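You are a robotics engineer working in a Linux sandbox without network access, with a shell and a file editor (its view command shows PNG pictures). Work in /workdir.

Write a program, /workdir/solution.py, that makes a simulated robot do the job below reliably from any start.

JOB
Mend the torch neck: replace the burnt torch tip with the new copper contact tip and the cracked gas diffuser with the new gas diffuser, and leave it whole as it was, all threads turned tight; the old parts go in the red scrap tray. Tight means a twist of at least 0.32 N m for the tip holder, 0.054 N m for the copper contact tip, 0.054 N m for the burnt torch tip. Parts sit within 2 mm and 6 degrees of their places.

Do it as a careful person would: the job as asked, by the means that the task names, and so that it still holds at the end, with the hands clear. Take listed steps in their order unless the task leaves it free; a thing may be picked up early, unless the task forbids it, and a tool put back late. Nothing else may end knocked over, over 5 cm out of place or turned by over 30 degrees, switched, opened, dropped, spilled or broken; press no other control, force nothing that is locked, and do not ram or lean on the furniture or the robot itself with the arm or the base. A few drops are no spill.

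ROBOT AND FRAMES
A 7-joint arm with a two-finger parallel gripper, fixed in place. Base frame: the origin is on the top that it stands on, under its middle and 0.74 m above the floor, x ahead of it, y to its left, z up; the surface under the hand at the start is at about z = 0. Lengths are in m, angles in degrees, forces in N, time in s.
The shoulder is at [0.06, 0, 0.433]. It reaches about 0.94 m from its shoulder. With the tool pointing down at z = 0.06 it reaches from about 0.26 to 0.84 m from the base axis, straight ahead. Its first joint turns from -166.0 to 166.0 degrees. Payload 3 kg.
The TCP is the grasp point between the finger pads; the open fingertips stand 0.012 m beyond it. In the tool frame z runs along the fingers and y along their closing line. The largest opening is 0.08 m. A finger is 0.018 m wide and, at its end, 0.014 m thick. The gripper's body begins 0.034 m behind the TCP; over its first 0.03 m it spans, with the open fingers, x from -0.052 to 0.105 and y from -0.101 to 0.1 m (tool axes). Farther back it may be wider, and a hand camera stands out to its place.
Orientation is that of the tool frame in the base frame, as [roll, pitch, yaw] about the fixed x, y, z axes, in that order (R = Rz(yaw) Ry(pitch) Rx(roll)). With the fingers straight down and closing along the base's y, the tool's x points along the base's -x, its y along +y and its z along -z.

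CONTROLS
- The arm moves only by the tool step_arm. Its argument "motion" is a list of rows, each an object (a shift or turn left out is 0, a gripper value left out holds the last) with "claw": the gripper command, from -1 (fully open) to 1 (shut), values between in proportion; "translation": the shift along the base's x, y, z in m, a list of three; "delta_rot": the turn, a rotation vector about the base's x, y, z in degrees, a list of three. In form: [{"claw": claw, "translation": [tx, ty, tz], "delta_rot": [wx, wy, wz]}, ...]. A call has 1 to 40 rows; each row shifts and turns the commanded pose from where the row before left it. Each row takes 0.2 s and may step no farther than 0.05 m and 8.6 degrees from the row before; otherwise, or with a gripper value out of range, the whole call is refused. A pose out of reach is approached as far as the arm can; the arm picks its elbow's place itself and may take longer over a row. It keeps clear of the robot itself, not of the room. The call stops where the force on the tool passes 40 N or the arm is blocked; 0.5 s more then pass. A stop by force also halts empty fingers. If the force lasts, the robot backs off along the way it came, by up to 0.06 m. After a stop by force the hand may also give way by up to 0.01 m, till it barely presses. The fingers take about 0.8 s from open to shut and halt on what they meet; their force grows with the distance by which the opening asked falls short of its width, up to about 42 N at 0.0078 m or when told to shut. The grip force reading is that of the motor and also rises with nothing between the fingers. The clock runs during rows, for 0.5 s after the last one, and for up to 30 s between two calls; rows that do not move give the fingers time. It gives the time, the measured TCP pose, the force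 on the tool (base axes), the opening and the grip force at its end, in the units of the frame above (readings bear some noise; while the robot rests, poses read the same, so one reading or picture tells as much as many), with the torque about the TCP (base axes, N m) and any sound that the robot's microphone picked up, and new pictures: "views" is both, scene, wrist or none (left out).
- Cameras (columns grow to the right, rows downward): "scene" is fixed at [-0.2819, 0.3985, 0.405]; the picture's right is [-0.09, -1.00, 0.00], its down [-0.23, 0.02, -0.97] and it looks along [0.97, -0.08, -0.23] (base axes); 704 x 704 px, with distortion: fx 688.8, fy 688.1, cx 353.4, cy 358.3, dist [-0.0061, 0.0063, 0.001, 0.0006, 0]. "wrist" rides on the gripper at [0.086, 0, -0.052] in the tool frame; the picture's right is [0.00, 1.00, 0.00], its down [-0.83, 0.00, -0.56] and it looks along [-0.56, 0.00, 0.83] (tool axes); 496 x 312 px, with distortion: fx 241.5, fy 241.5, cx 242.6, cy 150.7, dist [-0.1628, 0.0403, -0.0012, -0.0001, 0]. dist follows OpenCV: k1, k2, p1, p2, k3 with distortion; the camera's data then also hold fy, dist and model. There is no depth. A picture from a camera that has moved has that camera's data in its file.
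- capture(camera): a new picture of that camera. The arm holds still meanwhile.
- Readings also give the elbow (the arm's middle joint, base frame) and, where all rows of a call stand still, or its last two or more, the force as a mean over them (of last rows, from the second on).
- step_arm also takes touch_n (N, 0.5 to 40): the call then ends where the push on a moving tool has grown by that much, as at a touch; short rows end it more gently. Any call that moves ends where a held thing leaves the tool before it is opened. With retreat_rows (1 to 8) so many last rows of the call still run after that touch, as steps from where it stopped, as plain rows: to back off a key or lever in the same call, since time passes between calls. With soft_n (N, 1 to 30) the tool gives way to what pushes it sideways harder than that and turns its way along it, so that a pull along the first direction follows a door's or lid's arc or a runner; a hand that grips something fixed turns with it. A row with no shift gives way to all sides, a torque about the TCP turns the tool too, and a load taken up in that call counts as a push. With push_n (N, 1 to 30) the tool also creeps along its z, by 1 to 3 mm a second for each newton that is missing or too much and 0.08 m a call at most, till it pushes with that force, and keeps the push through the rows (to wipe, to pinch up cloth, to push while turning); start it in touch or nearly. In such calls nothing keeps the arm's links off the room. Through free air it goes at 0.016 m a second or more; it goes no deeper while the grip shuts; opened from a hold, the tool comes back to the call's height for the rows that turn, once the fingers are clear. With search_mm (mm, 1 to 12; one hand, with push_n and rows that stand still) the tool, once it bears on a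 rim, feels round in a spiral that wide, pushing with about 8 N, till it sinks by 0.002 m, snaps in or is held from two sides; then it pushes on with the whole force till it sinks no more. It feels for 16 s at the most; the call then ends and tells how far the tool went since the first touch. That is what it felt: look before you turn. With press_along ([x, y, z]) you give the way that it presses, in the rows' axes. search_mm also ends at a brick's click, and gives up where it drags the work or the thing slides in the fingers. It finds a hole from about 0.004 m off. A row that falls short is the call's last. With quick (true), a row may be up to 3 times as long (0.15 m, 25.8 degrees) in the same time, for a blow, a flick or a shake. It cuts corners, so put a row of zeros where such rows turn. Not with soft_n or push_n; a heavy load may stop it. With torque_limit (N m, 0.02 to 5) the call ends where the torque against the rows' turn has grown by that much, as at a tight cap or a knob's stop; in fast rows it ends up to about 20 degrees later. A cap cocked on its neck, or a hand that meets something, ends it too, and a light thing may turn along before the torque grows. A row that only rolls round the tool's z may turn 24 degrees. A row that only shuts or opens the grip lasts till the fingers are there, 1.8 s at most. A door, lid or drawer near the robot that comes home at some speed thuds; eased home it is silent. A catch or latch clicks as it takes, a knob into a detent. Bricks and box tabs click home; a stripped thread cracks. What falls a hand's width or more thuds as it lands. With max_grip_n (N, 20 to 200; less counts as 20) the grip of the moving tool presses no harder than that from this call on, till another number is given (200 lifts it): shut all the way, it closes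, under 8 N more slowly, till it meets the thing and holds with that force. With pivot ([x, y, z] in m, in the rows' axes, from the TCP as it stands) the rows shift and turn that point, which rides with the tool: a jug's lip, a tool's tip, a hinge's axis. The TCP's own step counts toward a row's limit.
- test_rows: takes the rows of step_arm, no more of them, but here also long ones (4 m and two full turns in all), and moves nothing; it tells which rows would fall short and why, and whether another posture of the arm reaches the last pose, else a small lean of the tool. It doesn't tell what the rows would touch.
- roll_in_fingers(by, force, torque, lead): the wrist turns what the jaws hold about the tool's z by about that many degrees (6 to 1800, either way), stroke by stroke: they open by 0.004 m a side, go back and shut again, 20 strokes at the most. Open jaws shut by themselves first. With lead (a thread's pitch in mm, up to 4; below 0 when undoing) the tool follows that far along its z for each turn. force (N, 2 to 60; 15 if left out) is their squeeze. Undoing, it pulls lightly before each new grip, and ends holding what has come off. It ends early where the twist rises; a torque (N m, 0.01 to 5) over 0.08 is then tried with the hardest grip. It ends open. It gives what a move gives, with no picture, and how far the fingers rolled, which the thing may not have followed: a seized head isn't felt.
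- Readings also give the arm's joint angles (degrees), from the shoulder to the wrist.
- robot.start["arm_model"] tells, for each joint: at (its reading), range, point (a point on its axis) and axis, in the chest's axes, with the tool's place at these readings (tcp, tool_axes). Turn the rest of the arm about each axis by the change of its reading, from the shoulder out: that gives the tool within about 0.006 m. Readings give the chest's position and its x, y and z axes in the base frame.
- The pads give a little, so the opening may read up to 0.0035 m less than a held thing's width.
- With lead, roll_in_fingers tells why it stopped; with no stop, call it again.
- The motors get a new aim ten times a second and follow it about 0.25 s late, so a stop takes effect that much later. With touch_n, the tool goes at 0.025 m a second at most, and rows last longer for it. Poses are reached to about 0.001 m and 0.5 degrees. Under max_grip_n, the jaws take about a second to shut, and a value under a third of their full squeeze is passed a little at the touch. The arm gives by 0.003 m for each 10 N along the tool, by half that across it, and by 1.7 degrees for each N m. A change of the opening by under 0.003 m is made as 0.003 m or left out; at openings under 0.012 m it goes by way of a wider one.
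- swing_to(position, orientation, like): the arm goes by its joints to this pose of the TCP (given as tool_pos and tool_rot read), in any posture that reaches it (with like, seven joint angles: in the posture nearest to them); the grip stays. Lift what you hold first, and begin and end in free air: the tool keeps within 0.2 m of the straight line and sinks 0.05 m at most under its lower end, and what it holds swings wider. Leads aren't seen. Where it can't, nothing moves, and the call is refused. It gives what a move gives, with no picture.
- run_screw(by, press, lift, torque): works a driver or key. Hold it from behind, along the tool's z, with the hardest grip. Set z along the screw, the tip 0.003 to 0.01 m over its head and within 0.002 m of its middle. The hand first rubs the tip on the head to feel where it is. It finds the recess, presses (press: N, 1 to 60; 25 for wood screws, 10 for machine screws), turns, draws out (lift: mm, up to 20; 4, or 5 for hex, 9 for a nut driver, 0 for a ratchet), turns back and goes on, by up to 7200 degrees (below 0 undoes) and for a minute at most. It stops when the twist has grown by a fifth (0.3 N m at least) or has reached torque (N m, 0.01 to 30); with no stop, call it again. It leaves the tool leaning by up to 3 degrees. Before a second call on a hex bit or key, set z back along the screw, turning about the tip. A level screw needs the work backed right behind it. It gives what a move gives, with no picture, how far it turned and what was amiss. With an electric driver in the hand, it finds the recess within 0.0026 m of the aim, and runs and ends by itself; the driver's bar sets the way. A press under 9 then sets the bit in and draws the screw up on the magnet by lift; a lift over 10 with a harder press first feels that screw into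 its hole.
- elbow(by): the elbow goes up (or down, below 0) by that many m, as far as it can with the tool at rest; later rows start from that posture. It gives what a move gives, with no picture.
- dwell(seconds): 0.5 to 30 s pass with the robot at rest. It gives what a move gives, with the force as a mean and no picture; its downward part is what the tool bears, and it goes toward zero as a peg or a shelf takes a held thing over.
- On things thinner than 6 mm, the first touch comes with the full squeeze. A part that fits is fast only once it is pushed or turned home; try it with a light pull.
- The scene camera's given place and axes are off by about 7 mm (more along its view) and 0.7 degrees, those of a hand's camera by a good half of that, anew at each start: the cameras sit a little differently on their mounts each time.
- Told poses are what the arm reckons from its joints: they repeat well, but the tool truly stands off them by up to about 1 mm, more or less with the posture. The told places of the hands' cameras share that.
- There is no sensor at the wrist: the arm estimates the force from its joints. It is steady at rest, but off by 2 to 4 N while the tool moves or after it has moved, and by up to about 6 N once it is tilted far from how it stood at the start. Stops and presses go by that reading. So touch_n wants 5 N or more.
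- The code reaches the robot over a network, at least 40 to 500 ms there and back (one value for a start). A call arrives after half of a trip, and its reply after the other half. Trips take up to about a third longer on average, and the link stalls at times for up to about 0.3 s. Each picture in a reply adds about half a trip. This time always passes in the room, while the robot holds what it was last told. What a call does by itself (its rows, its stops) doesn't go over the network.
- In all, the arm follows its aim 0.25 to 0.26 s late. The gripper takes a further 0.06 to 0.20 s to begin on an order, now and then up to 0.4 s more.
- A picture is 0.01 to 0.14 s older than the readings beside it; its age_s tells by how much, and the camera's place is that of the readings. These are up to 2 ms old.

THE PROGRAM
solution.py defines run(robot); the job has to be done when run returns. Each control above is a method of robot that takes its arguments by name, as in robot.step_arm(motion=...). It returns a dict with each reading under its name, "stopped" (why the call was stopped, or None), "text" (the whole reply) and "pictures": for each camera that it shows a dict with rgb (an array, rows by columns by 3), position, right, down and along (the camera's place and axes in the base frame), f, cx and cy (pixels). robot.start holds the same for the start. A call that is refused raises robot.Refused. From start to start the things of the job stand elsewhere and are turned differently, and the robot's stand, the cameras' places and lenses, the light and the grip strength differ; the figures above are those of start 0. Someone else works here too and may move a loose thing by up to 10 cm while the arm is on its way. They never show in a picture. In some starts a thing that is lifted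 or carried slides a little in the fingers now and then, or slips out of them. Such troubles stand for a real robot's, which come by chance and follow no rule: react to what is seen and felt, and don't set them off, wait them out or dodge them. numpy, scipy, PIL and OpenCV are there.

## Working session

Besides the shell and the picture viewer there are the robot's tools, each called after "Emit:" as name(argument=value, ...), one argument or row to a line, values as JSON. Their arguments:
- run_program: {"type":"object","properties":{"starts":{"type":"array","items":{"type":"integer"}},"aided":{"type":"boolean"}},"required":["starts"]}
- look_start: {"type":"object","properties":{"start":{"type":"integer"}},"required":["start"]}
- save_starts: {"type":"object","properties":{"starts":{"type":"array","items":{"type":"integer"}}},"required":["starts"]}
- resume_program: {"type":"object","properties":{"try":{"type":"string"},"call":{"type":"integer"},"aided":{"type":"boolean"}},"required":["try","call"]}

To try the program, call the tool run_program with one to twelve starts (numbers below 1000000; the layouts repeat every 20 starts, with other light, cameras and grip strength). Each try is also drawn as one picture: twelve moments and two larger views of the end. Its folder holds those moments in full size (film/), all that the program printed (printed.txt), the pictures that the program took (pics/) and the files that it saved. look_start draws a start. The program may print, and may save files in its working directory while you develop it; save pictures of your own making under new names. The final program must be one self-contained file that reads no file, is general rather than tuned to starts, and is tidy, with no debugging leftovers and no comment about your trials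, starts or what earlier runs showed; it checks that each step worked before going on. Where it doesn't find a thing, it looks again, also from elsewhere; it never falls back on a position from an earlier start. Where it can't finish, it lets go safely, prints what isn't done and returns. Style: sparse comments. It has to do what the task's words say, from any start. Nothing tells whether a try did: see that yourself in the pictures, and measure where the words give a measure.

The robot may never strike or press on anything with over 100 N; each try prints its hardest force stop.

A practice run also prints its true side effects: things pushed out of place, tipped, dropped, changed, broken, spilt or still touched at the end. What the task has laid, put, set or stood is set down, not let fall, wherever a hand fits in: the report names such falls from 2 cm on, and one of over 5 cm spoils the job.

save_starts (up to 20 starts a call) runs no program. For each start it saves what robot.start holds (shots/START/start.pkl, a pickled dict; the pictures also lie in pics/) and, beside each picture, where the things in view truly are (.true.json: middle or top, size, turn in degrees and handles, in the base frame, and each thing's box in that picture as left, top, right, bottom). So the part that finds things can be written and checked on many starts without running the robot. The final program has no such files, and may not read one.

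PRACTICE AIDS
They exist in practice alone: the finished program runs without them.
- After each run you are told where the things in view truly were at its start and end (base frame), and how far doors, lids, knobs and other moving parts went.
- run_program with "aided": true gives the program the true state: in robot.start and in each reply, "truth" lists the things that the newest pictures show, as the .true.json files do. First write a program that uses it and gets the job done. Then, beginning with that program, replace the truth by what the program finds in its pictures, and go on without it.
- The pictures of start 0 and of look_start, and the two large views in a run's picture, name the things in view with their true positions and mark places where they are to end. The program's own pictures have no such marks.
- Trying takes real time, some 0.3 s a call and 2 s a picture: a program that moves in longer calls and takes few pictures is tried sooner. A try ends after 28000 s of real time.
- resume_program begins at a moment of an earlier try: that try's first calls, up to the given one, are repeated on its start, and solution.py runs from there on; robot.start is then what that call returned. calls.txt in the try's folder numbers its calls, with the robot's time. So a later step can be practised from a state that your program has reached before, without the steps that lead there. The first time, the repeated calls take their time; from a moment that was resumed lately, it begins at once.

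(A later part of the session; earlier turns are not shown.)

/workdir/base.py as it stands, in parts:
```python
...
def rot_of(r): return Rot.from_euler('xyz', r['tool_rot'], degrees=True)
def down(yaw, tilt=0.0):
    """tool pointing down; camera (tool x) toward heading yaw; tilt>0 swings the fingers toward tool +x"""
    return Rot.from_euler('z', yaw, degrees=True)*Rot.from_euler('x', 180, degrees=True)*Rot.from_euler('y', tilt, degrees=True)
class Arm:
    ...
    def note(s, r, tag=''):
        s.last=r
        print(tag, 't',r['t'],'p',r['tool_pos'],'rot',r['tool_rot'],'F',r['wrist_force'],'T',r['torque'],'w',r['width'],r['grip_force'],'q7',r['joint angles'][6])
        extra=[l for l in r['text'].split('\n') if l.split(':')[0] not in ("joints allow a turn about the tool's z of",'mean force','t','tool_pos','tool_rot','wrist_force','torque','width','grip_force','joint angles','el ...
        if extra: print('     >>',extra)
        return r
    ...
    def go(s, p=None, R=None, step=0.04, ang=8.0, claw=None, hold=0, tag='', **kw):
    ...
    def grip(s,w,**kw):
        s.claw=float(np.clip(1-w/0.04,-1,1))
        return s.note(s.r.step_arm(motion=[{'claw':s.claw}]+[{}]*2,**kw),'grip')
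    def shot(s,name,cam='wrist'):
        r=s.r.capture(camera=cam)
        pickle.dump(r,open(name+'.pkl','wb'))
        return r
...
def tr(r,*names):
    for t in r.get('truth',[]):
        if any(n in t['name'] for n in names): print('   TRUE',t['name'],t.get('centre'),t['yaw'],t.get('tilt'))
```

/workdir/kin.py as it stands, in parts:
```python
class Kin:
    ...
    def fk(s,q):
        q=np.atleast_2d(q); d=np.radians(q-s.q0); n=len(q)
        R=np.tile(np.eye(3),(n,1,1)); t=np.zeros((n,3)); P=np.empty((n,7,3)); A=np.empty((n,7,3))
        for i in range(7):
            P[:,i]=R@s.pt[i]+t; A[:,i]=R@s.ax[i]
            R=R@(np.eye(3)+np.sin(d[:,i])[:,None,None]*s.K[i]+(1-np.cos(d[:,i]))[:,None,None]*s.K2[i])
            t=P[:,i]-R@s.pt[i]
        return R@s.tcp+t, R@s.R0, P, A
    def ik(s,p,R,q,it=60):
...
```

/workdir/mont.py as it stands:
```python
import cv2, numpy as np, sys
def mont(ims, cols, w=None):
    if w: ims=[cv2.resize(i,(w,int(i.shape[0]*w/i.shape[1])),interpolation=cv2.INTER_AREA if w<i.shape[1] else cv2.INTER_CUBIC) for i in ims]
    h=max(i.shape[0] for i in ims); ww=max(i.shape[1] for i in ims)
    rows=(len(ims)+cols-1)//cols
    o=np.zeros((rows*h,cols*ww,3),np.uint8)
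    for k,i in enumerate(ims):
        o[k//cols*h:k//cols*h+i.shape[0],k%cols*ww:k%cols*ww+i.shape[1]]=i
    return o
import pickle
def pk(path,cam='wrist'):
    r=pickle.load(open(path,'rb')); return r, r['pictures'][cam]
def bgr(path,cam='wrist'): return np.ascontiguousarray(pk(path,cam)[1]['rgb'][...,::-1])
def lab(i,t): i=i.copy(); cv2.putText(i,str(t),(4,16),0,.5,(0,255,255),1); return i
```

View /workdir/v/a.png

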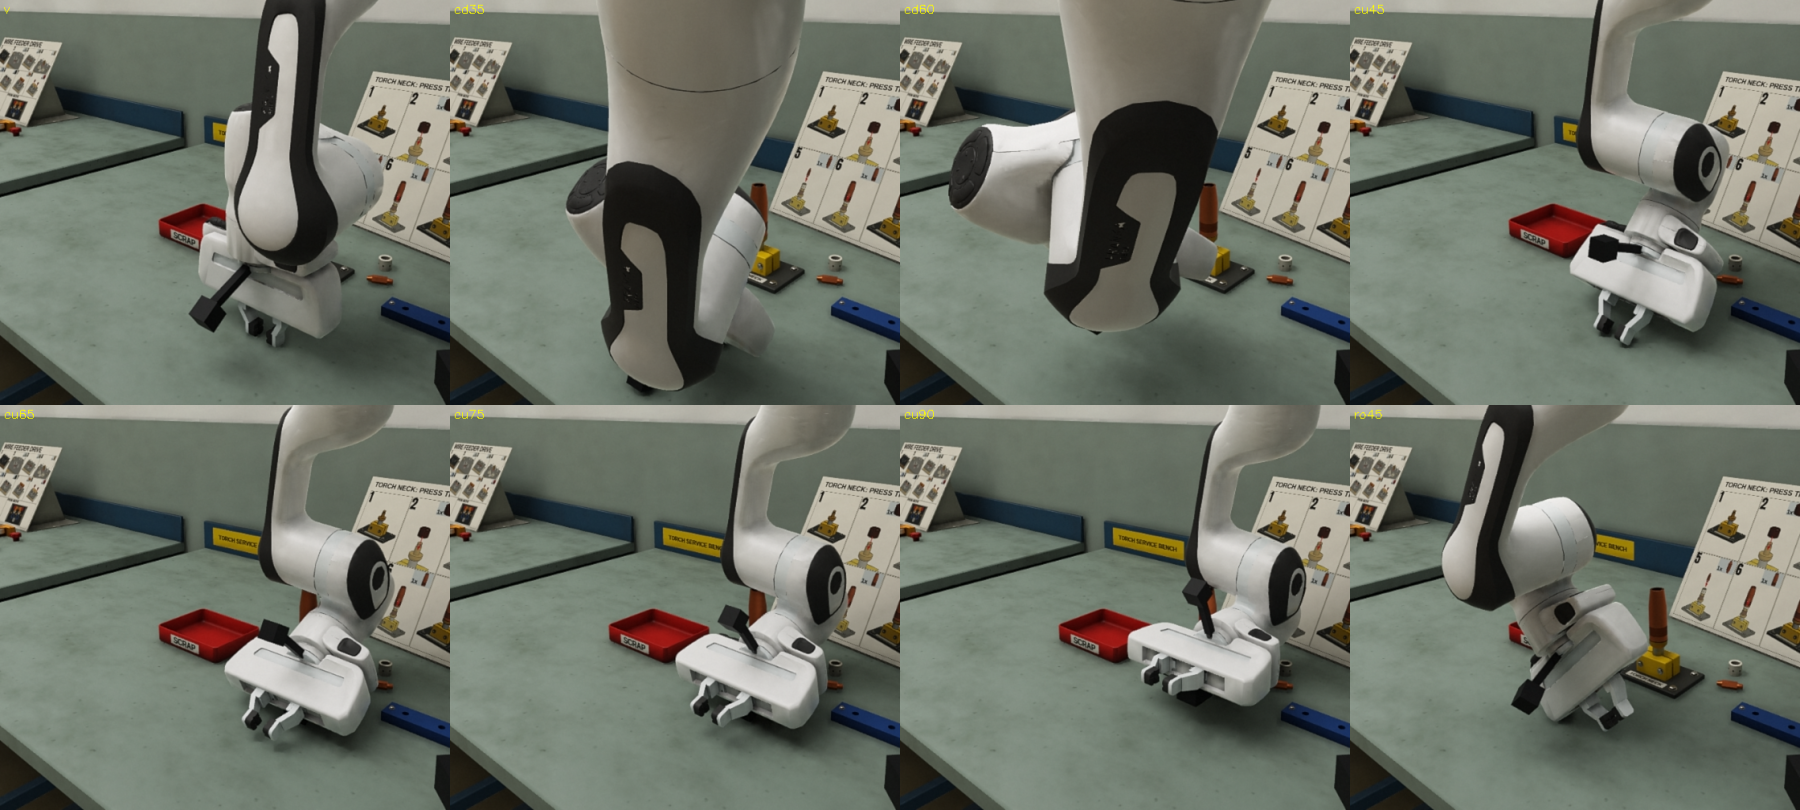

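```bash
cd /workdir
grep -n roll runs/004_start0/calls.txt; python3 -c "
import pickle
r=pickle.load(open('runs/002_start0/a.pkl','rb')); print([k for k in r], r['text'])
r=pickle.load(open('runs/002_start0/b.pkl','rb'));print({k:v for k,v in r['pictures']['wrist'].items() if k!='rgb'})"
cat > e1.py <<'E'
def run(robot):
    a=Arm(robot); a.claw=0.52
    for tq in (0.1,0.15,0.2,0.3,0.4,0.5,0.7,1.0):
        r=a.note(robot.roll_in_fingers(by=90,lead=1.25,force=15,torque=tq),'roll %g'%tq)
        tr(a.shot('f'),'burnt','holder')
E
cat base.py kin.py e1.py > solution.py
```

```text
37:37 65.8 s roll_in_fingers
39:39 98.1 s roll_in_fingers
41:41 130.7 s roll_in_fingers
43:43 162.7 s roll_in_fingers
45:45 179.7 s roll_in_fingers
60:60 239.0 s roll_in_fingers
62:62 287.0 s roll_in_fingers
64:64 307.2 s roll_in_fingers
66:66 370.5 s roll_in_fingers
['stopped', 'text', 'taken', 'truth', 'pictures'] taken
{'position': array([0.3836, 0.2194, 0.1129]), 'right': array([0.5011, 0.8654, 0.0059]), 'down': array([ 0.7153, -0.4181,  0.5599]), 'along': array([ 0.487 , -0.2765, -0.8285]), 'f': 241.5, 'cx': 242.6, 'cy': 150.7, 'fy': 241.5, 'dist': array([-1.628e-01,  4.030e-02, -1.200e-03, -1.000e-04,  0.000e+00]), 'model': 'radial', 'age_s': 0.047}
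```

Emit:
resume_program(
  try="runs/004_start0",
  call=64,
  aided=true,
)

```text
start 0: the program ran to its end; ended at 439 s after 16 calls; force stops 0; side effects: none; picture: runs/007_start0/film.png
truly, at the start (base frame, m): new gas diffuser middle [0.492, 0.162, 0.01], turned -93.0 degrees; copper contact tip middle [0.448, 0.183, 0.006], turned -113.0 degrees; copper torch nozzle middle [0.495, 0.283, 0.101], turned -135.0 degrees; burnt torch tip middle [0.495, 0.283, 0.119], turned -135.0 degrees; scrap top [0.636, 0.438, 0.004], turned -135.0 degrees; torch leaflet middle [0.616, 0.027, 0.133], turned -144.0 degrees
truly, at the end (base frame, m): neck insulator middle [0.495, 0.283, 0.07], turned -135.0 degrees; new gas diffuser middle [0.492, 0.162, 0.01], turned -93.0 degrees; tip holder middle [0.495, 0.283, 0.093], turned -135.0 degrees; copper contact tip middle [0.448, 0.183, 0.006], turned -113.0 degrees; copper torch nozzle middle [0.396, 0.383, 0.039], turned -135.0 degrees; burnt torch tip middle [0.495, 0.283, 0.119], turned -106.0 degrees; cracked gas diffuser middle [0.495, 0.283, 0.097], turned -135.0 degrees; scrap top [0.636, 0.438, 0.004], turned -135.0 degrees; red scrap tray middle [0.636, 0.438, 0.015], turned -135.0 degrees; torch leaflet middle [0.616, 0.027, 0.133], turned -144.0 degrees
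roll 0.1 t 320.5 p [0.4951, 0.2823, 0.1249] rot [-179.9, -1.1, 140.6] F [0.9, -0.9, 0.9] T [0.18, 0.18, 0.32] w 0.0192 0.0 q7 60.7
     >> ['fingers rolled: 2.0', 'strokes: 2', 'stopped: the twist at the wrist rose to the torque asked for']
   TRUE tip holder [0.495, 0.283, 0.093] -135.0 0
   TRUE burnt torch tip [0.495, 0.283, 0.119] -106.0 0
roll 0.15 t 336.1 p [0.4948, 0.2826, 0.1251] rot [-179.8, -1.0, 110.4] F [0.6, -1.1, 0.2] T [0.27, -0.06, 0.3] w 0.0192 0.0 q7 85.6
     >> ['fingers rolled: 90.0', 'strokes: 2']
   TRUE tip holder [0.495, 0.283, 0.093] -135.0 0
   TRUE burnt torch tip [0.495, 0.283, 0.119] -106.0 0
roll 0.2 t 350.2 p [0.4949, 0.2821, 0.1252] rot [-178.9, -0.9, 80.7] F [0.4, -1.9, -0.8] T [0.29, 0.11, 0.11] w 0.0192 0.1 q7 110.2
     >> ['fingers rolled: 90.0', 'strokes: 2']
   TRUE tip holder [0.495, 0.283, 0.093] -135.0 0
   TRUE burnt torch tip [0.495, 0.283, 0.119] -106.0 0
roll 0.3 t 370.3 p [0.4949, 0.2821, 0.1259] rot [-179.8, -1.4, 110.8] F [0.5, -0.5, 0.8] T [0.13, 0.02, 0.16] w 0.0192 0.0 q7 85.2
     >> ['fingers rolled: 90.0', 'strokes: 2']
   TRUE tip holder [0.495, 0.283, 0.093] -135.0 0
   TRUE burnt torch tip [0.495, 0.283, 0.119] -106.0 0
roll 0.4 t 383.8 p [0.4949, 0.2827, 0.1259] rot [-179.4, -1.3, 80.8] F [1.3, -0.1, -0.1] T [0.2, 0.0, 0.04] w 0.0192 0.0 q7 110.3
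     >> ['fingers rolled: 90.0', 'strokes: 2']
   TRUE tip holder [0.495, 0.283, 0.093] -135.0 0
   TRUE burnt torch tip [0.495, 0.283, 0.119] -106.0 0
roll 0.5 t 404.5 p [0.4949, 0.2825, 0.1259] rot [179.6, -1.6, 110.7] F [1.3, -0.3, 1.5] T [0.14, 0.02, 0.15] w 0.0192 0.0 q7 85.3
     >> ['fingers rolled: 90.0', 'strokes: 2']
   TRUE tip holder [0.495, 0.283, 0.093] -135.0 0
   TRUE burnt torch tip [0.495, 0.283, 0.119] -106.0 0
roll 0.7 t 418.1 p [0.4949, 0.2825, 0.1256] rot [-179.8, -1.5, 80.7] F [0.9, 0.4, 0.9] T [0.03, -0.07, 0.29] w 0.0192 0.1 q7 110.4
     >> ['fingers rolled: 90.0', 'strokes: 2']
   TRUE tip holder [0.495, 0.283, 0.093] -135.0 0
   TRUE burnt torch tip [0.495, 0.283, 0.119] -106.0 0
roll 1 t 438.4 p [0.4949, 0.2824, 0.1258] rot [179.1, -1.7, 111.1] F [0.5, 0.2, 0.9] T [0.07, -0.01, 0.16] w 0.0192 0.1 q7 84.8
     >> ['fingers rolled: 90.0', 'strokes: 2']
   TRUE tip holder [0.495, 0.283, 0.093] -135.0 0
   TRUE burnt torch tip [0.495, 0.283, 0.119] -106.0 0
```

```bash
cd /workdir; cat > e1.py <<'E'
def turn(a,deg,n,name):
    for k in range(n):
        r=a.r.step_arm(motion=[{'claw':1,'delta_rot':[0,0,-deg]},{},{}])
        a.last=r
        q=a.r.capture(camera='wrist') if k%3==2 else {}
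        print('yaw',r['tool_rot'][2],'Tz',r['torque'][2],'F',r['wrist_force'],'w',r['width'],r['grip_force'],[l for l in r['text'].split('\n') if 'heard' in l],[(t['yaw'],t['centre'][2]) for t in q.get('truth',[]) if name in t['name'] or 'holder' in t['name']])
def run(robot):
    a=Arm(robot); a.claw=0.52
    T=np.array([0.495,0.283,0.0])
    a.go(T+[0,0,0.125],down(-106));a.go(T+[0,0,0.125],down(-106))
    a.grip(0,max_grip_n=200)
    turn(a,2,18,'burnt')
    a.grip(0.02); a.go(T+[0,0,0.125],down(-106));a.go(T+[0,0,0.125],down(-106)); a.grip(0)
    turn(a,-2,9,'burnt')
E
cat base.py kin.py e1.py > solution.py
```

```text
(no output)
```

Emit:
resume_program(
  try="runs/004_start0",
  call=64,
  aided=true,
)

```text
start 0: the program ran to its end; ended at 356 s after 43 calls; force stops 0; side effects: tn tip worn is still touched; picture: runs/008_start0/film.png
truly, at the start (base frame, m): new gas diffuser middle [0.492, 0.162, 0.01], turned -93.0 degrees; copper contact tip middle [0.448, 0.183, 0.006], turned -113.0 degrees; copper torch nozzle middle [0.495, 0.283, 0.101], turned -135.0 degrees; burnt torch tip middle [0.495, 0.283, 0.119], turned -135.0 degrees; scrap top [0.636, 0.438, 0.004], turned -135.0 degrees; torch leaflet middle [0.616, 0.027, 0.133], turned -144.0 degrees
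truly, at the end (base frame, m): neck insulator middle [0.495, 0.283, 0.07], turned -135.0 degrees; new gas diffuser middle [0.492, 0.162, 0.01], turned -93.0 degrees; tip holder middle [0.495, 0.283, 0.093], turned -135.0 degrees; copper contact tip middle [0.448, 0.183, 0.006], turned -113.0 degrees; copper torch nozzle middle [0.396, 0.383, 0.039], turned -135.0 degrees; burnt torch tip middle [0.495, 0.283, 0.119], turned -88.0 degrees; cracked gas diffuser middle [0.495, 0.283, 0.097], turned -135.0 degrees; scrap top [0.636, 0.438, 0.004], turned -135.0 degrees; red scrap tray middle [0.636, 0.438, 0.015], turned -135.0 degrees; torch leaflet middle [0.616, 0.027, 0.133], turned -144.0 degrees
.0192 0.1 q7 -28.7
grip t 314.4 p [0.495, 0.2837, 0.1252] rot [-179.7, 0.1, -106.2] F [3.2, -1.9, 2.1] T [0.34, -0.11, -0.03] w 0.0108 42.4 q7 -28.6
yaw -107.9 Tz 0.16 F [1.9, -1.9, 2.3] w 0.0108 41.7 [] []
yaw -109.9 Tz 0.18 F [3.6, -1.4, 1.8] w 0.0108 42.0 [] []
yaw -112.1 Tz 0.09 F [0.7, -1.7, 1.9] w 0.0108 42.5 [] [(-135.0, 0.093), (-106.0, 0.119)]
yaw -114.4 Tz -0.09 F [0.1, -1.7, 1.2] w 0.0105 42.8 [] []
yaw -116.0 Tz 0.13 F [1.0, -2.1, 1.3] w 0.0108 42.1 [] []
yaw -118.2 Tz 0.16 F [3.0, -1.6, 1.2] w 0.0108 41.8 [] [(-135.0, 0.093), (-106.0, 0.119)]
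yaw -120.1 Tz 0.13 F [3.3, -2.1, 1.1] w 0.0108 42.2 [] []
yaw -122.0 Tz 0.11 F [3.4, -2.4, 0.9] w 0.0108 41.5 [] []
yaw -124.0 Tz 0.15 F [3.8, -2.6, 1.0] w 0.0108 42.2 [] [(-135.0, 0.093), (-106.0, 0.119)]
yaw -126.1 Tz 0.12 F [4.3, -3.1, 0.9] w 0.0105 42.2 [] []
yaw -128.1 Tz 0.08 F [4.4, -2.9, 0.8] w 0.0105 41.9 [] []
yaw -130.2 Tz 0.07 F [4.1, -2.6, 0.3] w 0.0108 41.8 [] [(-135.0, 0.093), (-106.0, 0.119)]
yaw -132.1 Tz 0.14 F [3.1, -4.7, 0.8] w 0.0108 42.2 [] []
yaw -133.9 Tz 0.1 F [0.8, -2.2, 1.4] w 0.0108 42.0 [] []
yaw -136.0 Tz 0.15 F [3.4, -2.1, 1.5] w 0.0108 41.7 [] [(-135.0, 0.093), (-106.0, 0.119)]
yaw -138.1 Tz 0.17 F [4.1, -2.5, 1.3] w 0.0108 42.6 [] []
yaw -140.4 Tz 0.14 F [1.0, -3.6, 1.8] w 0.0108 41.6 [] []
yaw -142.3 Tz 0.03 F [2.4, -2.4, 1.4] w 0.0105 41.9 [] [(-135.0, 0.093), (-106.0, 0.119)]
grip t 339.9 p [0.4942, 0.2841, 0.1252] rot [-179.8, 0.0, -142.3] F [0.2, 0.0, 1.4] T [0.15, -0.1, 0.06] w 0.0207 0.0 q7 0.6
 t 341.6 p [0.4962, 0.2821, 0.125] rot [179.8, 0.1, -105.6] F [0.0, -0.1, 0.8] T [0.08, -0.07, 0.28] w 0.0207 0.1 q7 -29.8
 t 342.5 p [0.4942, 0.2837, 0.1249] rot [-179.7, 0.2, -106.4] F [-0.1, -0.5, -0.1] T [0.14, -0.04, 0.26] w 0.0207 0.1 q7 -28.4
grip t 344.0 p [0.495, 0.2837, 0.1252] rot [-179.5, -0.2, -106.4] F [2.6, -0.9, -0.2] T [0.14, -0.04, 0.23] w 0.0108 41.6 q7 -27.9
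yaw -104.5 Tz 0.1 F [2.3, 0.6, -0.1] w 0.0108 41.7 [] []
yaw -102.6 Tz 0.04 F [2.5, 0.8, 0.0] w 0.0108 41.8 [] []
yaw -100.4 Tz 0.1 F [3.3, 0.0, -0.3] w 0.0108 41.7 [] [(-135.0, 0.093), (-100.0, 0.119)]
yaw -98.6 Tz 0.04 F [3.6, -0.6, -0.5] w 0.0108 42.4 [] []
yaw -96.4 Tz 0.1 F [3.5, 0.1, -0.6] w 0.0108 42.3 [] []
yaw -94.3 Tz 0.12 F [0.9, 0.4, -0.9] w 0.0108 42.2 [] [(-135.0, 0.093), (-94.0, 0.119)]
yaw -92.4 Tz 0.12 F [0.8, 0.1, -1.0] w 0.0108 41.8 [] []
yaw -90.3 Tz 0.12 F [0.4, -0.1, -0.5] w 0.0108 42.0 [] []
yaw -88.4 Tz 0.12 F [0.8, -0.2, -0.9] w 0.0108 42.1 [] [(-135.0, 0.093), (-88.0, 0.119)]
```

```bash
cd /workdir
cat > fitik.py <<'E'
exec(open('/workdir/base.py').read()); exec(open('/workdir/kin.py').read())
import re,ast
st=pickle.load(open('/workdir/shots/0/start.pkl','rb')); k=Kin(st)
L=[]
for l in open('runs/002_start0/printed.txt'):
    m=re.search(r'p (\[.*?\]) rot (\[.*?\]).* q (\[.*?\])',l)
    if m: L.append([np.array(ast.literal_eval(g)) for g in m.groups()])
L=[[np.array(st['tool_pos']),np.array(st['tool_rot']),np.array(st['joint angles'])]]+L
for p,r,q in L[::3]:
    x,Q,P,A=k.fk(q); print(np.round((x[0]-p)*1000,1), np.round((Rot.from_matrix(Q[0])*Rot.from_euler('xyz',r,degrees=True).inv()).as_rotvec(degrees=True),2))
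for (p0,r0,q0),(p1,r1,q1) in zip(L,L[1:]):
    R0=Rot.from_euler('xyz',r0,degrees=True);R1=Rot.from_euler('xyz',r1,degrees=True); w=(R1*R0.inv()).as_rotvec(); q=q0
    for u in np.linspace(0,1,11)[1:]:
        q,e=k.ik(p0+u*(p1-p0),(Rot.from_rotvec(w*u)*R0).as_matrix(),q,4)
    print(q1,np.round(q[0]-q1,1))
E
python3 fitik.py
```

```text
[ 0.5 -0.5  0.6] [ 0.   -0.09 -0.07]
[ 0.3 -0.1  0.2] [-0.05 -0.   -0.05]
[-0.5  0.  -0.2] [-0.03  0.    0.11]
[ 0.1 -0.4 -0. ] [-0.07  0.    0.01]
[-0.   0.   0.3] [ 0.01 -0.03 -0.05]
[-0.2  0.1  0.2] [0.01 0.05 0.11]
[ 0.2  0.1 -0. ] [ 0.06 -0.03  0.  ]
[ 0.9 -0.1  0.6] [ 0.08 -0.05 -0.03]
[-0.5 -0.3 -0.3] [-0.01  0.09 -0.07]
[ 19.1   1.6   8.1 161.7  -0.8  16.8  27.9] [ 0.4 -0.  -0.4  0.   0.1 -0.1 -0. ]
[ 22.1  15.6   1.5 148.3  -2.3  16.4  56. ] [-0.1 -0.   0.   0.  -0.1 -0.1  0. ]
[ 22.5  34.3   0.7 142.9  -2.2   2.7  55.5] [-0.3  0.   0.1  0.  -0.6 -0.1  0.4]
[ 19.3  32.    0.5 139.6  -3.2   8.5  52.4] [-0.   0.   0.  -0.  -0.1  0.   0.1]
[ 18.3   6.7   2.2 145.   -0.7  28.1  51. ] [-0.4  0.   0.4  0.1 -0.1 -0.1  0.1]
[ 23.9 -17.9   5.2 170.6   3.5  27.6  25.7] [ 0.5  0.  -0.7 -0.1 -0.4  0.   0.3]
[ 28.   21.4  -1.1 165.2  -4.4  -6.6  31.7] [ 0.3  0.1 -1.1 -0.  -3.1 -0.1  2.3]
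[ 21.8 -28.4   7.8 168.8   5.6  39.5  24.1] [ 2.   0.1 -2.4  0.1 -1.8 -0.1  1.3]
[ 22.1  18.7  10.3 133.6  -7.1  28.2  38. ] [-0.   0.   0.1  0.   0.1 -0.  -0. ]
[ 23.2  24.4   8.7 132.7  -9.1  23.2  39.4] [ 0.   0.   0.   0.1 -0.1 -0.1  0. ]
[ 24.3  30.4   7.2 131.1 -10.2  19.2  40.5] [-0.1 -0.   0.1  0.  -0.  -0.1  0.1]
[ 24.3  30.4   7.2 131.1 -10.2  19.1  40.6] [-0.   0.   0.  -0.   0.   0.  -0.1]
[ 23.9  28.4   7.8 131.6  -9.7  20.8  40.2] [-0.  0.  0. -0.  0. -0.  0.]
[ 21.4  15.8  11.1 133.6  -5.2  31.2  37. ] [-0.2 -0.   0.2  0.  -0.1 -0.1  0. ]
[ 32.8  14.9  15.4 135.7  -7.3  30.2  54.3] [-0.1  0.   0.   0.  -0.1 -0.1  0.2]
[ 39.6  37.8   6.5 129.7 -16.2  13.2  60.9] [-0.2 -0.   0.2  0.  -0.4  0.1  0.3]
[ 40.2  39.7   5.8 128.7 -16.3  12.3  61. ] [-0.1  0.   0.1 -0.  -0.2  0.1  0.1]
[ 40.3  39.7   5.8 128.8 -16.3  12.2  61.1] [ 0.  -0.   0.   0.   0.   0.1  0. ]
[ 33.7  17.8  14.1 135.5  -8.6  27.5  55.2] [-0.4  0.   0.4  0.1 -0.3 -0.1  0.2]
[ 22.4  24.5   9.5 132.7  -9.4  23.3  39.4] [-0.1 -0.1  0.1  0.  -0.2  0.   0.1]
[ 24.4  29.7   7.2 130.9 -11.5  20.   41.8] [ 0.2  0.  -0.1  0.1 -0.  -0.   0.1]
[ 21.5  18.6  10.8 133.9  -7.3  27.9  38.4] [-0.1  0.1  0.1  0.1 -0.1 -0.1  0.1]
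[ 52.6  22.5 -18.7 132.1 -39.6  28.1 116. ] [ 0.   0.1  0.   0.   0.  -0.1 -0.1]
[ 59.4  31.6 -25.2 130.7 -34.8  20.8 115.5] [-1.2 -0.3  1.1 -0.2 -1.5  0.4  0.5]
```

```bash
cd /workdir; cat > cam.py <<'E'
class View:
    def __init__(s, pic, fix=np.zeros(6)):
        s.pic=pic; s.rgb=pic['rgb']; s.h,s.w=s.rgb.shape[:2]
        s.f=np.array([pic['f'],pic.get('fy',pic['f'])]); s.c=np.array([pic['cx'],pic['cy']]); s.k=np.array(pic.get('dist',np.zeros(5)),float)
        s.R0=Rot.from_matrix(np.c_[pic['right'],pic['down'],pic['along']]).as_matrix(); s.p0=np.array(pic['position'],float); s.correct(fix)
    def correct(s,fix):
        s.R=s.R0@Rot.from_rotvec(fix[:3]).as_matrix(); s.p=s.p0+s.R0@fix[3:]; return s
    def project(s,P):
        c=(np.asarray(P,float)-s.p)@s.R; z=np.maximum(c[...,2],1e-3); x=c[...,0]/z; y=c[...,1]/z; r=x*x+y*y
        k1,k2,p1,p2,k3=s.k; g=1+r*(k1+r*(k2+r*k3))
        return np.stack([x*g+2*p1*x*y+p2*(r+2*x*x),y*g+p1*(r+2*y*y)+2*p2*x*y],-1)*s.f+s.c
    def rays(s,uv):
        uv=np.asarray(uv,float); K=np.array([[s.f[0],0,s.c[0]],[0,s.f[1],s.c[1]],[0,0,1]])
        n=cv2.undistortPointsIter(uv.reshape(-1,1,2),K,s.k,None,None,(3,30,1e-6)).reshape(uv.shape)
        return np.concatenate([n,np.ones(uv.shape[:-1]+(1,))],-1)@s.R.T
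    def on_level(s,uv,z):
        d=s.rays(uv); return s.p+d*((z-s.p[2])/d[...,2])[...,None]
E
cat > dv.py <<'E'
exec(open('/workdir/base.py').read()); exec(open('/workdir/cam.py').read())
from mont import *
import json
def truth(s):
    d={}
    for c in ('scene','wrist'):
        for t in json.load(open(f'/workdir/shots/{s}/pics/000_{c}.true.json'))['things']: d[t['name']]=t
    return d
def frame(c,yaw):
    R=Rot.from_euler('z',yaw,degrees=True); return lambda P: R.apply(P)+[c[0],c[1],0]
def draw(im,v,P,z=1,col=(0,255,255),closed=True):
    P=np.array(P); Q=np.concatenate([np.linspace(P[i],P[(i+1)%len(P)],12) for i in range(len(P)-(0 if closed else 1))])
    cv2.polylines(im,[(((v.project(Q)+.5)*z-.5)*16).astype(np.int32)],False,col,1,cv2.LINE_AA,4)
def ortho(v,F,z,half=(0.07,0.05),res=0.0002,c=(0,0)):
    xs=np.arange(-half[0],half[0],res)+c[0]; ys=np.arange(half[1],-half[1],-res)+c[1]; X,Y=np.meshgrid(xs,ys)
    uv=v.project(F(np.c_[X.ravel(),Y.ravel(),np.full(X.size,z)])).reshape(X.shape+(2,)).astype(np.float32)
    im=cv2.remap(np.ascontiguousarray(v.rgb[...,::-1]),uv[...,0],uv[...,1],cv2.INTER_CUBIC)
    for x in np.arange(-0.5,0.5,0.01):
        i=int(round((x-xs[0])/res)); j=int(round((ys[0]-x)/res))
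        if 0<=i<im.shape[1]: im[::4,i]=(0,255,255) if abs(x)>1e-6 else (0,0,255)
        if 0<=j<im.shape[0]: im[j,::4]=(0,255,255) if abs(x)>1e-6 else (0,0,255)
    return im
E
python3 - <<'E'
exec(open('/workdir/dv.py').read())
ims=[]
for s in (1,3,15):
    st=pickle.load(open(f'shots/{s}/start.pkl','rb')); v=View(st['pictures']['scene']); t=truth(s if s!=15 else 35)['torch leaflet']; F=frame(t['centre'],t['yaw'])
    im=np.ascontiguousarray(v.rgb[...,::-1])
    draw(im,v,F([[-.21,-.0965,0],[.21,-.0965,0],[.21,.0965,0],[-.21,.0965,0]]))
    for y in (0.02,0.06,0.0965): draw(im,v,F([[-.21,-.0965,0],[.21,-.0965,0],[.21,y,.265],[-.21,y,.265]]),col=(0,0,255))
    ims.append(im[200:600])
cv2.imwrite('v/a.png',mont(ims,3,600))
E
```

```text
(no output)
```

View /workdir/v/a.png

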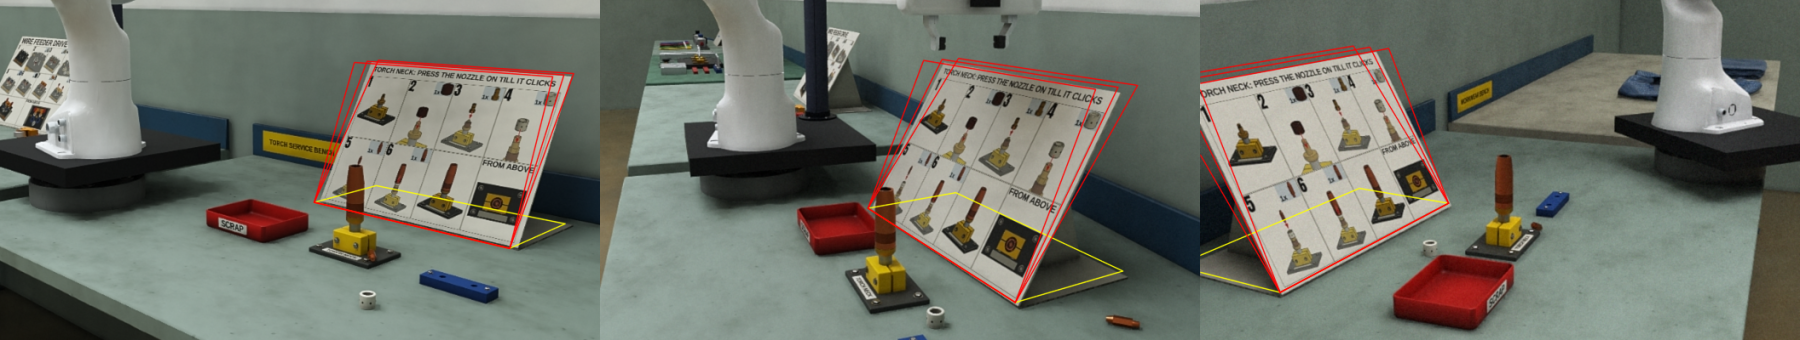

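```bash
cd /workdir
cat > e1.py <<'E'
def run(robot):
    a=Arm(robot); rng=np.random.default_rng(0)
    T=np.array([0.495,0.283,0.2])
    a.go(T,down(210))
    cp=T.copy(); cR=down(210)
    def send(p,R,n=1,hold=0):
        nonlocal cp,cR
        d=p-cp; w=(R*cR.inv()).as_rotvec(degrees=True); cp,cR=p,R
        r=robot.step_arm(motion=[{'translation':(d/n).tolist(),'delta_rot':(w/n).tolist()}]*n+[{}]*hold)
        return np.array(r['tool_pos']),rot_of(r)
    for mode in ('hold','gain.5','gain1'):
      for k in range(4):
        g=T+rng.uniform(-.03,.03,3); G=down(210+rng.uniform(-20,20))
        p,R=send(g,G,6); out=[]
        for i in range(6):
            e=g-p; w=(G*R.inv()).as_rotvec(degrees=True); out.append('%s %.1f'%(np.round(e*1000,1).tolist(),np.linalg.norm(w[:2])))
            gain={'hold':0,'gain.5':.5,'gain1':1}[mode]
            p,R=send(cp+gain*e,Rot.from_rotvec(gain*w,degrees=True)*cR)
        print(mode,' | '.join(out))
    for n in (6,):
      g=T.copy(); G=down(210); send(g,G,6)
      for k in range(10):
        g=g-[0,0,0.002]; p,R=send(g,G,2); print('down',np.round((g-p)*1000,1),np.round((G*R.inv()).as_rotvec(degrees=True),1))
E
cat base.py kin.py e1.py > solution.py
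```

```text
(no output)
```

Emit:
run_program(
  starts=[0],
  aided=true,
)

```text
start 0: the program ran to its end; ended at 98 s after 96 calls; force stops 0; side effects: none; picture: runs/009_start0/film.png
truly, at the start (base frame, m): new gas diffuser middle [0.492, 0.162, 0.01], turned -93.0 degrees; copper contact tip middle [0.448, 0.183, 0.006], turned -113.0 degrees; copper torch nozzle middle [0.495, 0.283, 0.101], turned -135.0 degrees; burnt torch tip middle [0.495, 0.283, 0.119], turned -135.0 degrees; scrap top [0.636, 0.438, 0.004], turned -135.0 degrees; torch leaflet middle [0.616, 0.027, 0.133], turned -144.0 degrees
truly, at the end (base frame, m): new gas diffuser middle [0.492, 0.162, 0.01], turned -93.0 degrees; copper contact tip middle [0.448, 0.183, 0.006], turned -113.0 degrees; copper torch nozzle middle [0.495, 0.283, 0.101], turned -135.0 degrees; burnt torch tip middle [0.495, 0.283, 0.119], turned -135.0 degrees; scrap top [0.636, 0.438, 0.004], turned -135.0 degrees; red scrap tray middle [0.636, 0.438, 0.015], turned -135.0 degrees; torch leaflet middle [0.616, 0.027, 0.133], turned -144.0 degrees
 t 1.8 p [0.4951, 0.2831, 0.1999] rot [-180.0, -0.1, -149.9] F [-0.2, -1.6, -0.2] T [0.23, 0.01, 0.26] w 0.0801 0.0 q7 7.5
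hold [-0.2, -0.2, 0.5] 0.2 | [-0.2, -0.1, 0.4] 0.2 | [-0.2, -0.1, 0.4] 0.2 | [-0.2, -0.1, 0.4] 0.2 | [-0.2, -0.1, 0.4] 0.2 | [-0.2, -0.1, 0.4] 0.2
hold [-0.4, -0.2, 0.1] 0.2 | [-0.3, -0.2, 0.2] 0.1 | [-0.3, -0.2, 0.2] 0.1 | [-0.3, -0.2, 0.2] 0.1 | [-0.3, -0.2, 0.2] 0.1 | [-0.3, -0.2, 0.2] 0.1
hold [0.2, 0.0, 0.3] 0.1 | [-0.5, -0.2, 0.3] 0.1 | [-0.5, -0.2, 0.2] 0.1 | [-0.5, -0.2, 0.2] 0.1 | [-0.5, -0.2, 0.2] 0.1 | [-0.5, -0.2, 0.2] 0.1
hold [0.3, -0.2, -0.0] 0.2 | [0.4, -0.3, -0.0] 0.1 | [0.4, -0.3, -0.0] 0.1 | [0.4, -0.3, -0.0] 0.1 | [0.4, -0.3, -0.0] 0.1 | [0.4, -0.3, -0.0] 0.1
gain.5 [0.5, -0.8, 1.1] 0.2 | [-0.6, 0.7, -0.3] 0.2 | [-0.4, 0.1, -0.2] 0.4 | [-0.4, 0.1, -0.0] 0.2 | [-0.5, 0.1, -0.1] 0.2 | [0.1, 0.1, -0.0] 0.4
gain.5 [-0.0, 0.4, 0.6] 0.0 | [-0.2, 0.3, 0.4] 0.1 | [-0.4, 0.2, -0.6] 0.1 | [-0.1, -0.0, 0.3] 0.1 | [-0.1, 0.2, 0.2] 0.3 | [-0.2, 0.1, 0.2] 0.2
gain.5 [-0.9, 0.8, 0.2] 0.2 | [0.2, -0.4, 0.2] 0.1 | [0.2, -0.3, 0.2] 0.1 | [0.2, -0.3, 0.2] 0.1 | [-0.8, 0.6, 0.0] 0.4 | [0.2, -0.6, 0.1] 0.1
gain.5 [-1.1, -0.5, 0.6] 0.2 | [0.2, -0.1, 0.3] 0.2 | [0.1, -0.1, 0.2] 0.3 | [-0.8, 0.1, -0.9] 0.3 | [-0.2, -0.4, -0.2] 0.5 | [-0.4, -0.2, -0.2] 0.2
gain1 [-0.9, -0.1, -0.1] 0.1 | [0.0, -0.3, 0.0] 0.2 | [0.0, 0.3, 0.2] 0.4 | [-0.2, 0.3, 0.0] 0.2 | [-0.3, -0.4, 0.2] 0.3 | [1.1, -0.3, 0.0] 0.1
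gain1 [-1.3, -0.1, 0.5] 0.1 | [-0.2, -0.2, -0.3] 0.1 | [0.4, -0.1, 0.0] 0.1 | [0.4, -0.0, 0.1] 0.1 | [-0.5, -0.1, 0.1] 0.4 | [0.3, -0.3, -0.1] 0.4
gain1 [-1.7, -1.1, 0.8] 0.2 | [0.4, 0.3, -0.6] 0.2 | [-0.7, 0.4, 0.7] 0.2 | [0.4, -0.5, -0.1] 0.4 | [-0.7, -0.2, 0.1] 0.2 | [0.6, 0.6, 0.1] 0.2
gain1 [-2.3, -0.2, 0.5] 0.3 | [0.5, -0.5, 0.5] 0.1 | [0.7, -0.2, -0.6] 0.5 | [-0.8, -0.5, -0.5] 0.1 | [-0.6, 0.6, 0.5] 0.1 | [0.8, 0.0, 0.0] 0.5
down [-2.  -0.5  0.8] [-0.1  0.  -0.1]
down [-2.3 -0.5  1.3] [-0.1  0.  -0.1]
down [-2.3 -0.6  0.6] [-0.1  0.  -0.1]
down [-2.3 -0.5  0.7] [-0.1  0.  -0.1]
down [-2.5 -0.3  0.9] [-0.1  0.  -0.1]
down [-2.4 -0.3  0.5] [-0.1  0.  -0.1]
down [-2.3 -0.1  0.8] [-0.1  0.  -0.1]
down [-2.2 -1.   1.4] [-0.1  0.  -0. ]
down [-2.3 -0.9  0.6] [-0.1  0.  -0.1]
down [-2.1 -0.8  0.9] [-0.1  0.  -0.1]
```

```bash
cd /workdir; cat runs/009_start0/printed.txt | head -8
```

```text
 t 1.8 p [0.4951, 0.2831, 0.1999] rot [-180.0, -0.1, -149.9] F [-0.2, -1.6, -0.2] T [0.23, 0.01, 0.26] w 0.0801 0.0 q7 7.5
hold [-0.2, -0.2, 0.5] 0.2 | [-0.2, -0.1, 0.4] 0.2 | [-0.2, -0.1, 0.4] 0.2 | [-0.2, -0.1, 0.4] 0.2 | [-0.2, -0.1, 0.4] 0.2 | [-0.2, -0.1, 0.4] 0.2
hold [-0.4, -0.2, 0.1] 0.2 | [-0.3, -0.2, 0.2] 0.1 | [-0.3, -0.2, 0.2] 0.1 | [-0.3, -0.2, 0.2] 0.1 | [-0.3, -0.2, 0.2] 0.1 | [-0.3, -0.2, 0.2] 0.1
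hold [0.2, 0.0, 0.3] 0.1 | [-0.5, -0.2, 0.3] 0.1 | [-0.5, -0.2, 0.2] 0.1 | [-0.5, -0.2, 0.2] 0.1 | [-0.5, -0.2, 0.2] 0.1 | [-0.5, -0.2, 0.2] 0.1
hold [0.3, -0.2, -0.0] 0.2 | [0.4, -0.3, -0.0] 0.1 | [0.4, -0.3, -0.0] 0.1 | [0.4, -0.3, -0.0] 0.1 | [0.4, -0.3, -0.0] 0.1 | [0.4, -0.3, -0.0] 0.1
gain.5 [0.5, -0.8, 1.1] 0.2 | [-0.6, 0.7, -0.3] 0.2 | [-0.4, 0.1, -0.2] 0.4 | [-0.4, 0.1, -0.0] 0.2 | [-0.5, 0.1, -0.1] 0.2 | [0.1, 0.1, -0.0] 0.4
gain.5 [-0.0, 0.4, 0.6] 0.0 | [-0.2, 0.3, 0.4] 0.1 | [-0.4, 0.2, -0.6] 0.1 | [-0.1, -0.0, 0.3] 0.1 | [-0.1, 0.2, 0.2] 0.3 | [-0.2, 0.1, 0.2] 0.2
gain.5 [-0.9, 0.8, 0.2] 0.2 | [0.2, -0.4, 0.2] 0.1 | [0.2, -0.3, 0.2] 0.1 | [0.2, -0.3, 0.2] 0.1 | [-0.8, 0.6, 0.0] 0.4 | [0.2, -0.6, 0.1] 0.1
```

```bash
cd /workdir
cat > col.py <<'E'
def tints(rgb):
    """Log colour ratios and brightness, each relative to the bench top."""
    im=cv2.GaussianBlur(rgb.astype(np.float32),(0,0),0.6)+6
    lg=np.log(im); warm=lg[...,0]-lg[...,1]; blue=lg[...,2]-lg[...,1]; lum=np.log(im.mean(2))
    top=(warm>-0.3)&(warm<-0.03)&(np.abs(blue+0.03)<0.2)&(im[...,1]>50)
    if top.mean()>0.03:
        return warm-np.median(warm[top]),blue-np.median(blue[top]),lum-np.median(lum[top]),(np.median(warm[top]),np.median(blue[top]),np.exp(np.median(lum[top])),top.mean())
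    return warm+0.12,blue+0.04,lum-np.median(lum),None
E
python3 - <<'E'
exec(open('/workdir/dv.py').read()); exec(open('col.py').read())
np.set_printoptions(precision=2,suppress=True,linewidth=200)
for s in range(0,20,2):
    st=pickle.load(open(f'shots/{s}/start.pkl','rb')); v=View(st['pictures']['scene']); T=truth(s)
    w,b,l,info=tints(v.rgb); out=[]
    def at(P,key):
        u,vv=np.round(v.project(P)).astype(int); sl=np.s_[max(vv-8,0):vv+9,max(u-8,0):u+9]; k=key(w[sl],b[sl],l[sl]); m=k>=np.percentile(k,85)
        return np.array([np.median(x[sl][m]) for x in (w,b,l)])
    c=np.array(T['copper torch nozzle']['centre'])
    print(s,np.array(info),'noz',at(c,lambda w,b,l:w),'yel',at(c-[0,0,.07],lambda w,b,l:-b),'red',at(T['scrap']['top'],lambda w,b,l:w),'tip',at(T['copper contact tip']['centre'],lambda w,b,l:w),'dif',at(T['new gas diffuser']['centre'],lambda w,b,l:l) if 'new gas diffuser' in T else '', np.array(tints(st['pictures']['wrist']['rgb'])[3]))
E
```

```text
0 [ -0.1   -0.11 120.68   0.45] noz [ 0.82 -0.6  -0.94] yel [ 0.32 -2.32 -0.21] red [ 1.8  -0.02 -0.55] tip [ 0.79 -0.52 -0.49] dif [0.1  0.02 0.26] [ -0.11  -0.1  136.71   0.58]
2 [ -0.07  -0.14 123.82   0.6 ] noz [ 0.72 -0.39 -0.88] yel [ 0.3  -1.82 -0.08] red [ 1.44  0.   -0.48] tip [ 0.57 -0.46 -0.29] dif [0.1  0.04 0.4 ] [ -0.1   -0.1  133.55   0.44]
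4 [ -0.08  -0.11 135.44   0.43] noz [ 0.92 -0.61 -1.01] yel [ 0.31 -2.51 -0.2 ] red [ 1.74 -0.02 -0.61] tip [ 0.76 -0.51 -0.9 ] dif [0.09 0.03 0.35] [ -0.09  -0.11 144.46   0.4 ]
6 [ -0.11  -0.09 119.97   0.49] noz [ 0.84 -0.58 -0.83] yel [ 0.31 -2.31 -0.02] red [ 1.79 -0.03 -0.48] tip [ 0.8  -0.57 -0.46] dif [0.11 0.02 0.43] [ -0.09  -0.09 133.28   0.49]
8 [ -0.09  -0.11 124.4    0.44] noz [ 0.86 -0.61 -0.92] yel [ 0.32 -2.48 -0.18] red [ 1.8  -0.02 -0.55] tip [ 0.57 -0.31 -0.24] dif [0.11 0.02 0.31] [ -0.07  -0.12 139.57   0.49]
10 [ -0.09  -0.08 140.19   0.49] noz [ 0.78 -0.61 -0.84] yel [ 0.27 -2.56 -0.01] red [ 1.79 -0.03 -0.56] tip [ 0.59 -0.36 -0.83] dif [0.1  0.02 0.35] [ -0.12  -0.08 122.3    0.6 ]
12 [ -0.13  -0.03 133.68   0.6 ] noz [ 0.93 -0.58 -1.07] yel [ 0.35 -2.55 -0.47] red [ 1.69 -0.   -0.62] tip [ 0.73 -0.47 -0.68] dif [ 0.1  -0.03 -0.03] [ -0.09  -0.11 135.25   0.51]
14 [ -0.11  -0.05 121.33   0.51] noz [ 1.57 -0.   -1.38] yel [ 0.34 -2.33 -0.64] red [ 1.68 -0.01 -0.57] tip [ 0.83 -0.59 -0.73] dif [ 0.1  -0.01  0.18] [ -0.07  -0.09 131.47   0.47]
16 [ -0.07  -0.1  142.78   0.44] noz [ 0.89 -0.59 -0.91] yel [ 0.36 -2.56 -0.43] red [ 1.68 -0.02 -0.52] tip [ 0.73 -0.47 -0.61] dif  [ -0.05  -0.13 115.13   0.7 ]
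18 [ -0.11  -0.08 141.93   0.51] noz [ 0.84 -0.59 -0.98] yel [ 0.32 -2.81 -0.28] red [ 1.77 -0.05 -0.71] tip [ 0.84 -0.6  -0.71] dif [0.11 0.03 0.49] [ -0.11  -0.08 141.96   0.52]
```

```bash
cd /workdir
python3 - <<'E'
exec(open('/workdir/dv.py').read())
F=frame([0.495,0.283],-135); ims=[]
for f,z in (('002_start0/k',0.008),('004_start0/b',0.008),('002_start0/k',0.045),('004_start0/b',0.045)):
    ims.append(lab(ortho(View(pk('runs/'+f+'.pkl')[1]),F,z,res=0.00024),f+str(z)))
ims.append(ortho(View(pk('runs/002_start0/d.pkl')[1]),F,0.016,c=(0.2,0),res=0.00024))
ims.append(ortho(View(pk('runs/002_start0/a.pkl')[1]),F,0.016,c=(0.2,0),res=0.00024))
cv2.imwrite('v/a.png',mont(ims,3))
E
```

```text
(no output)
```

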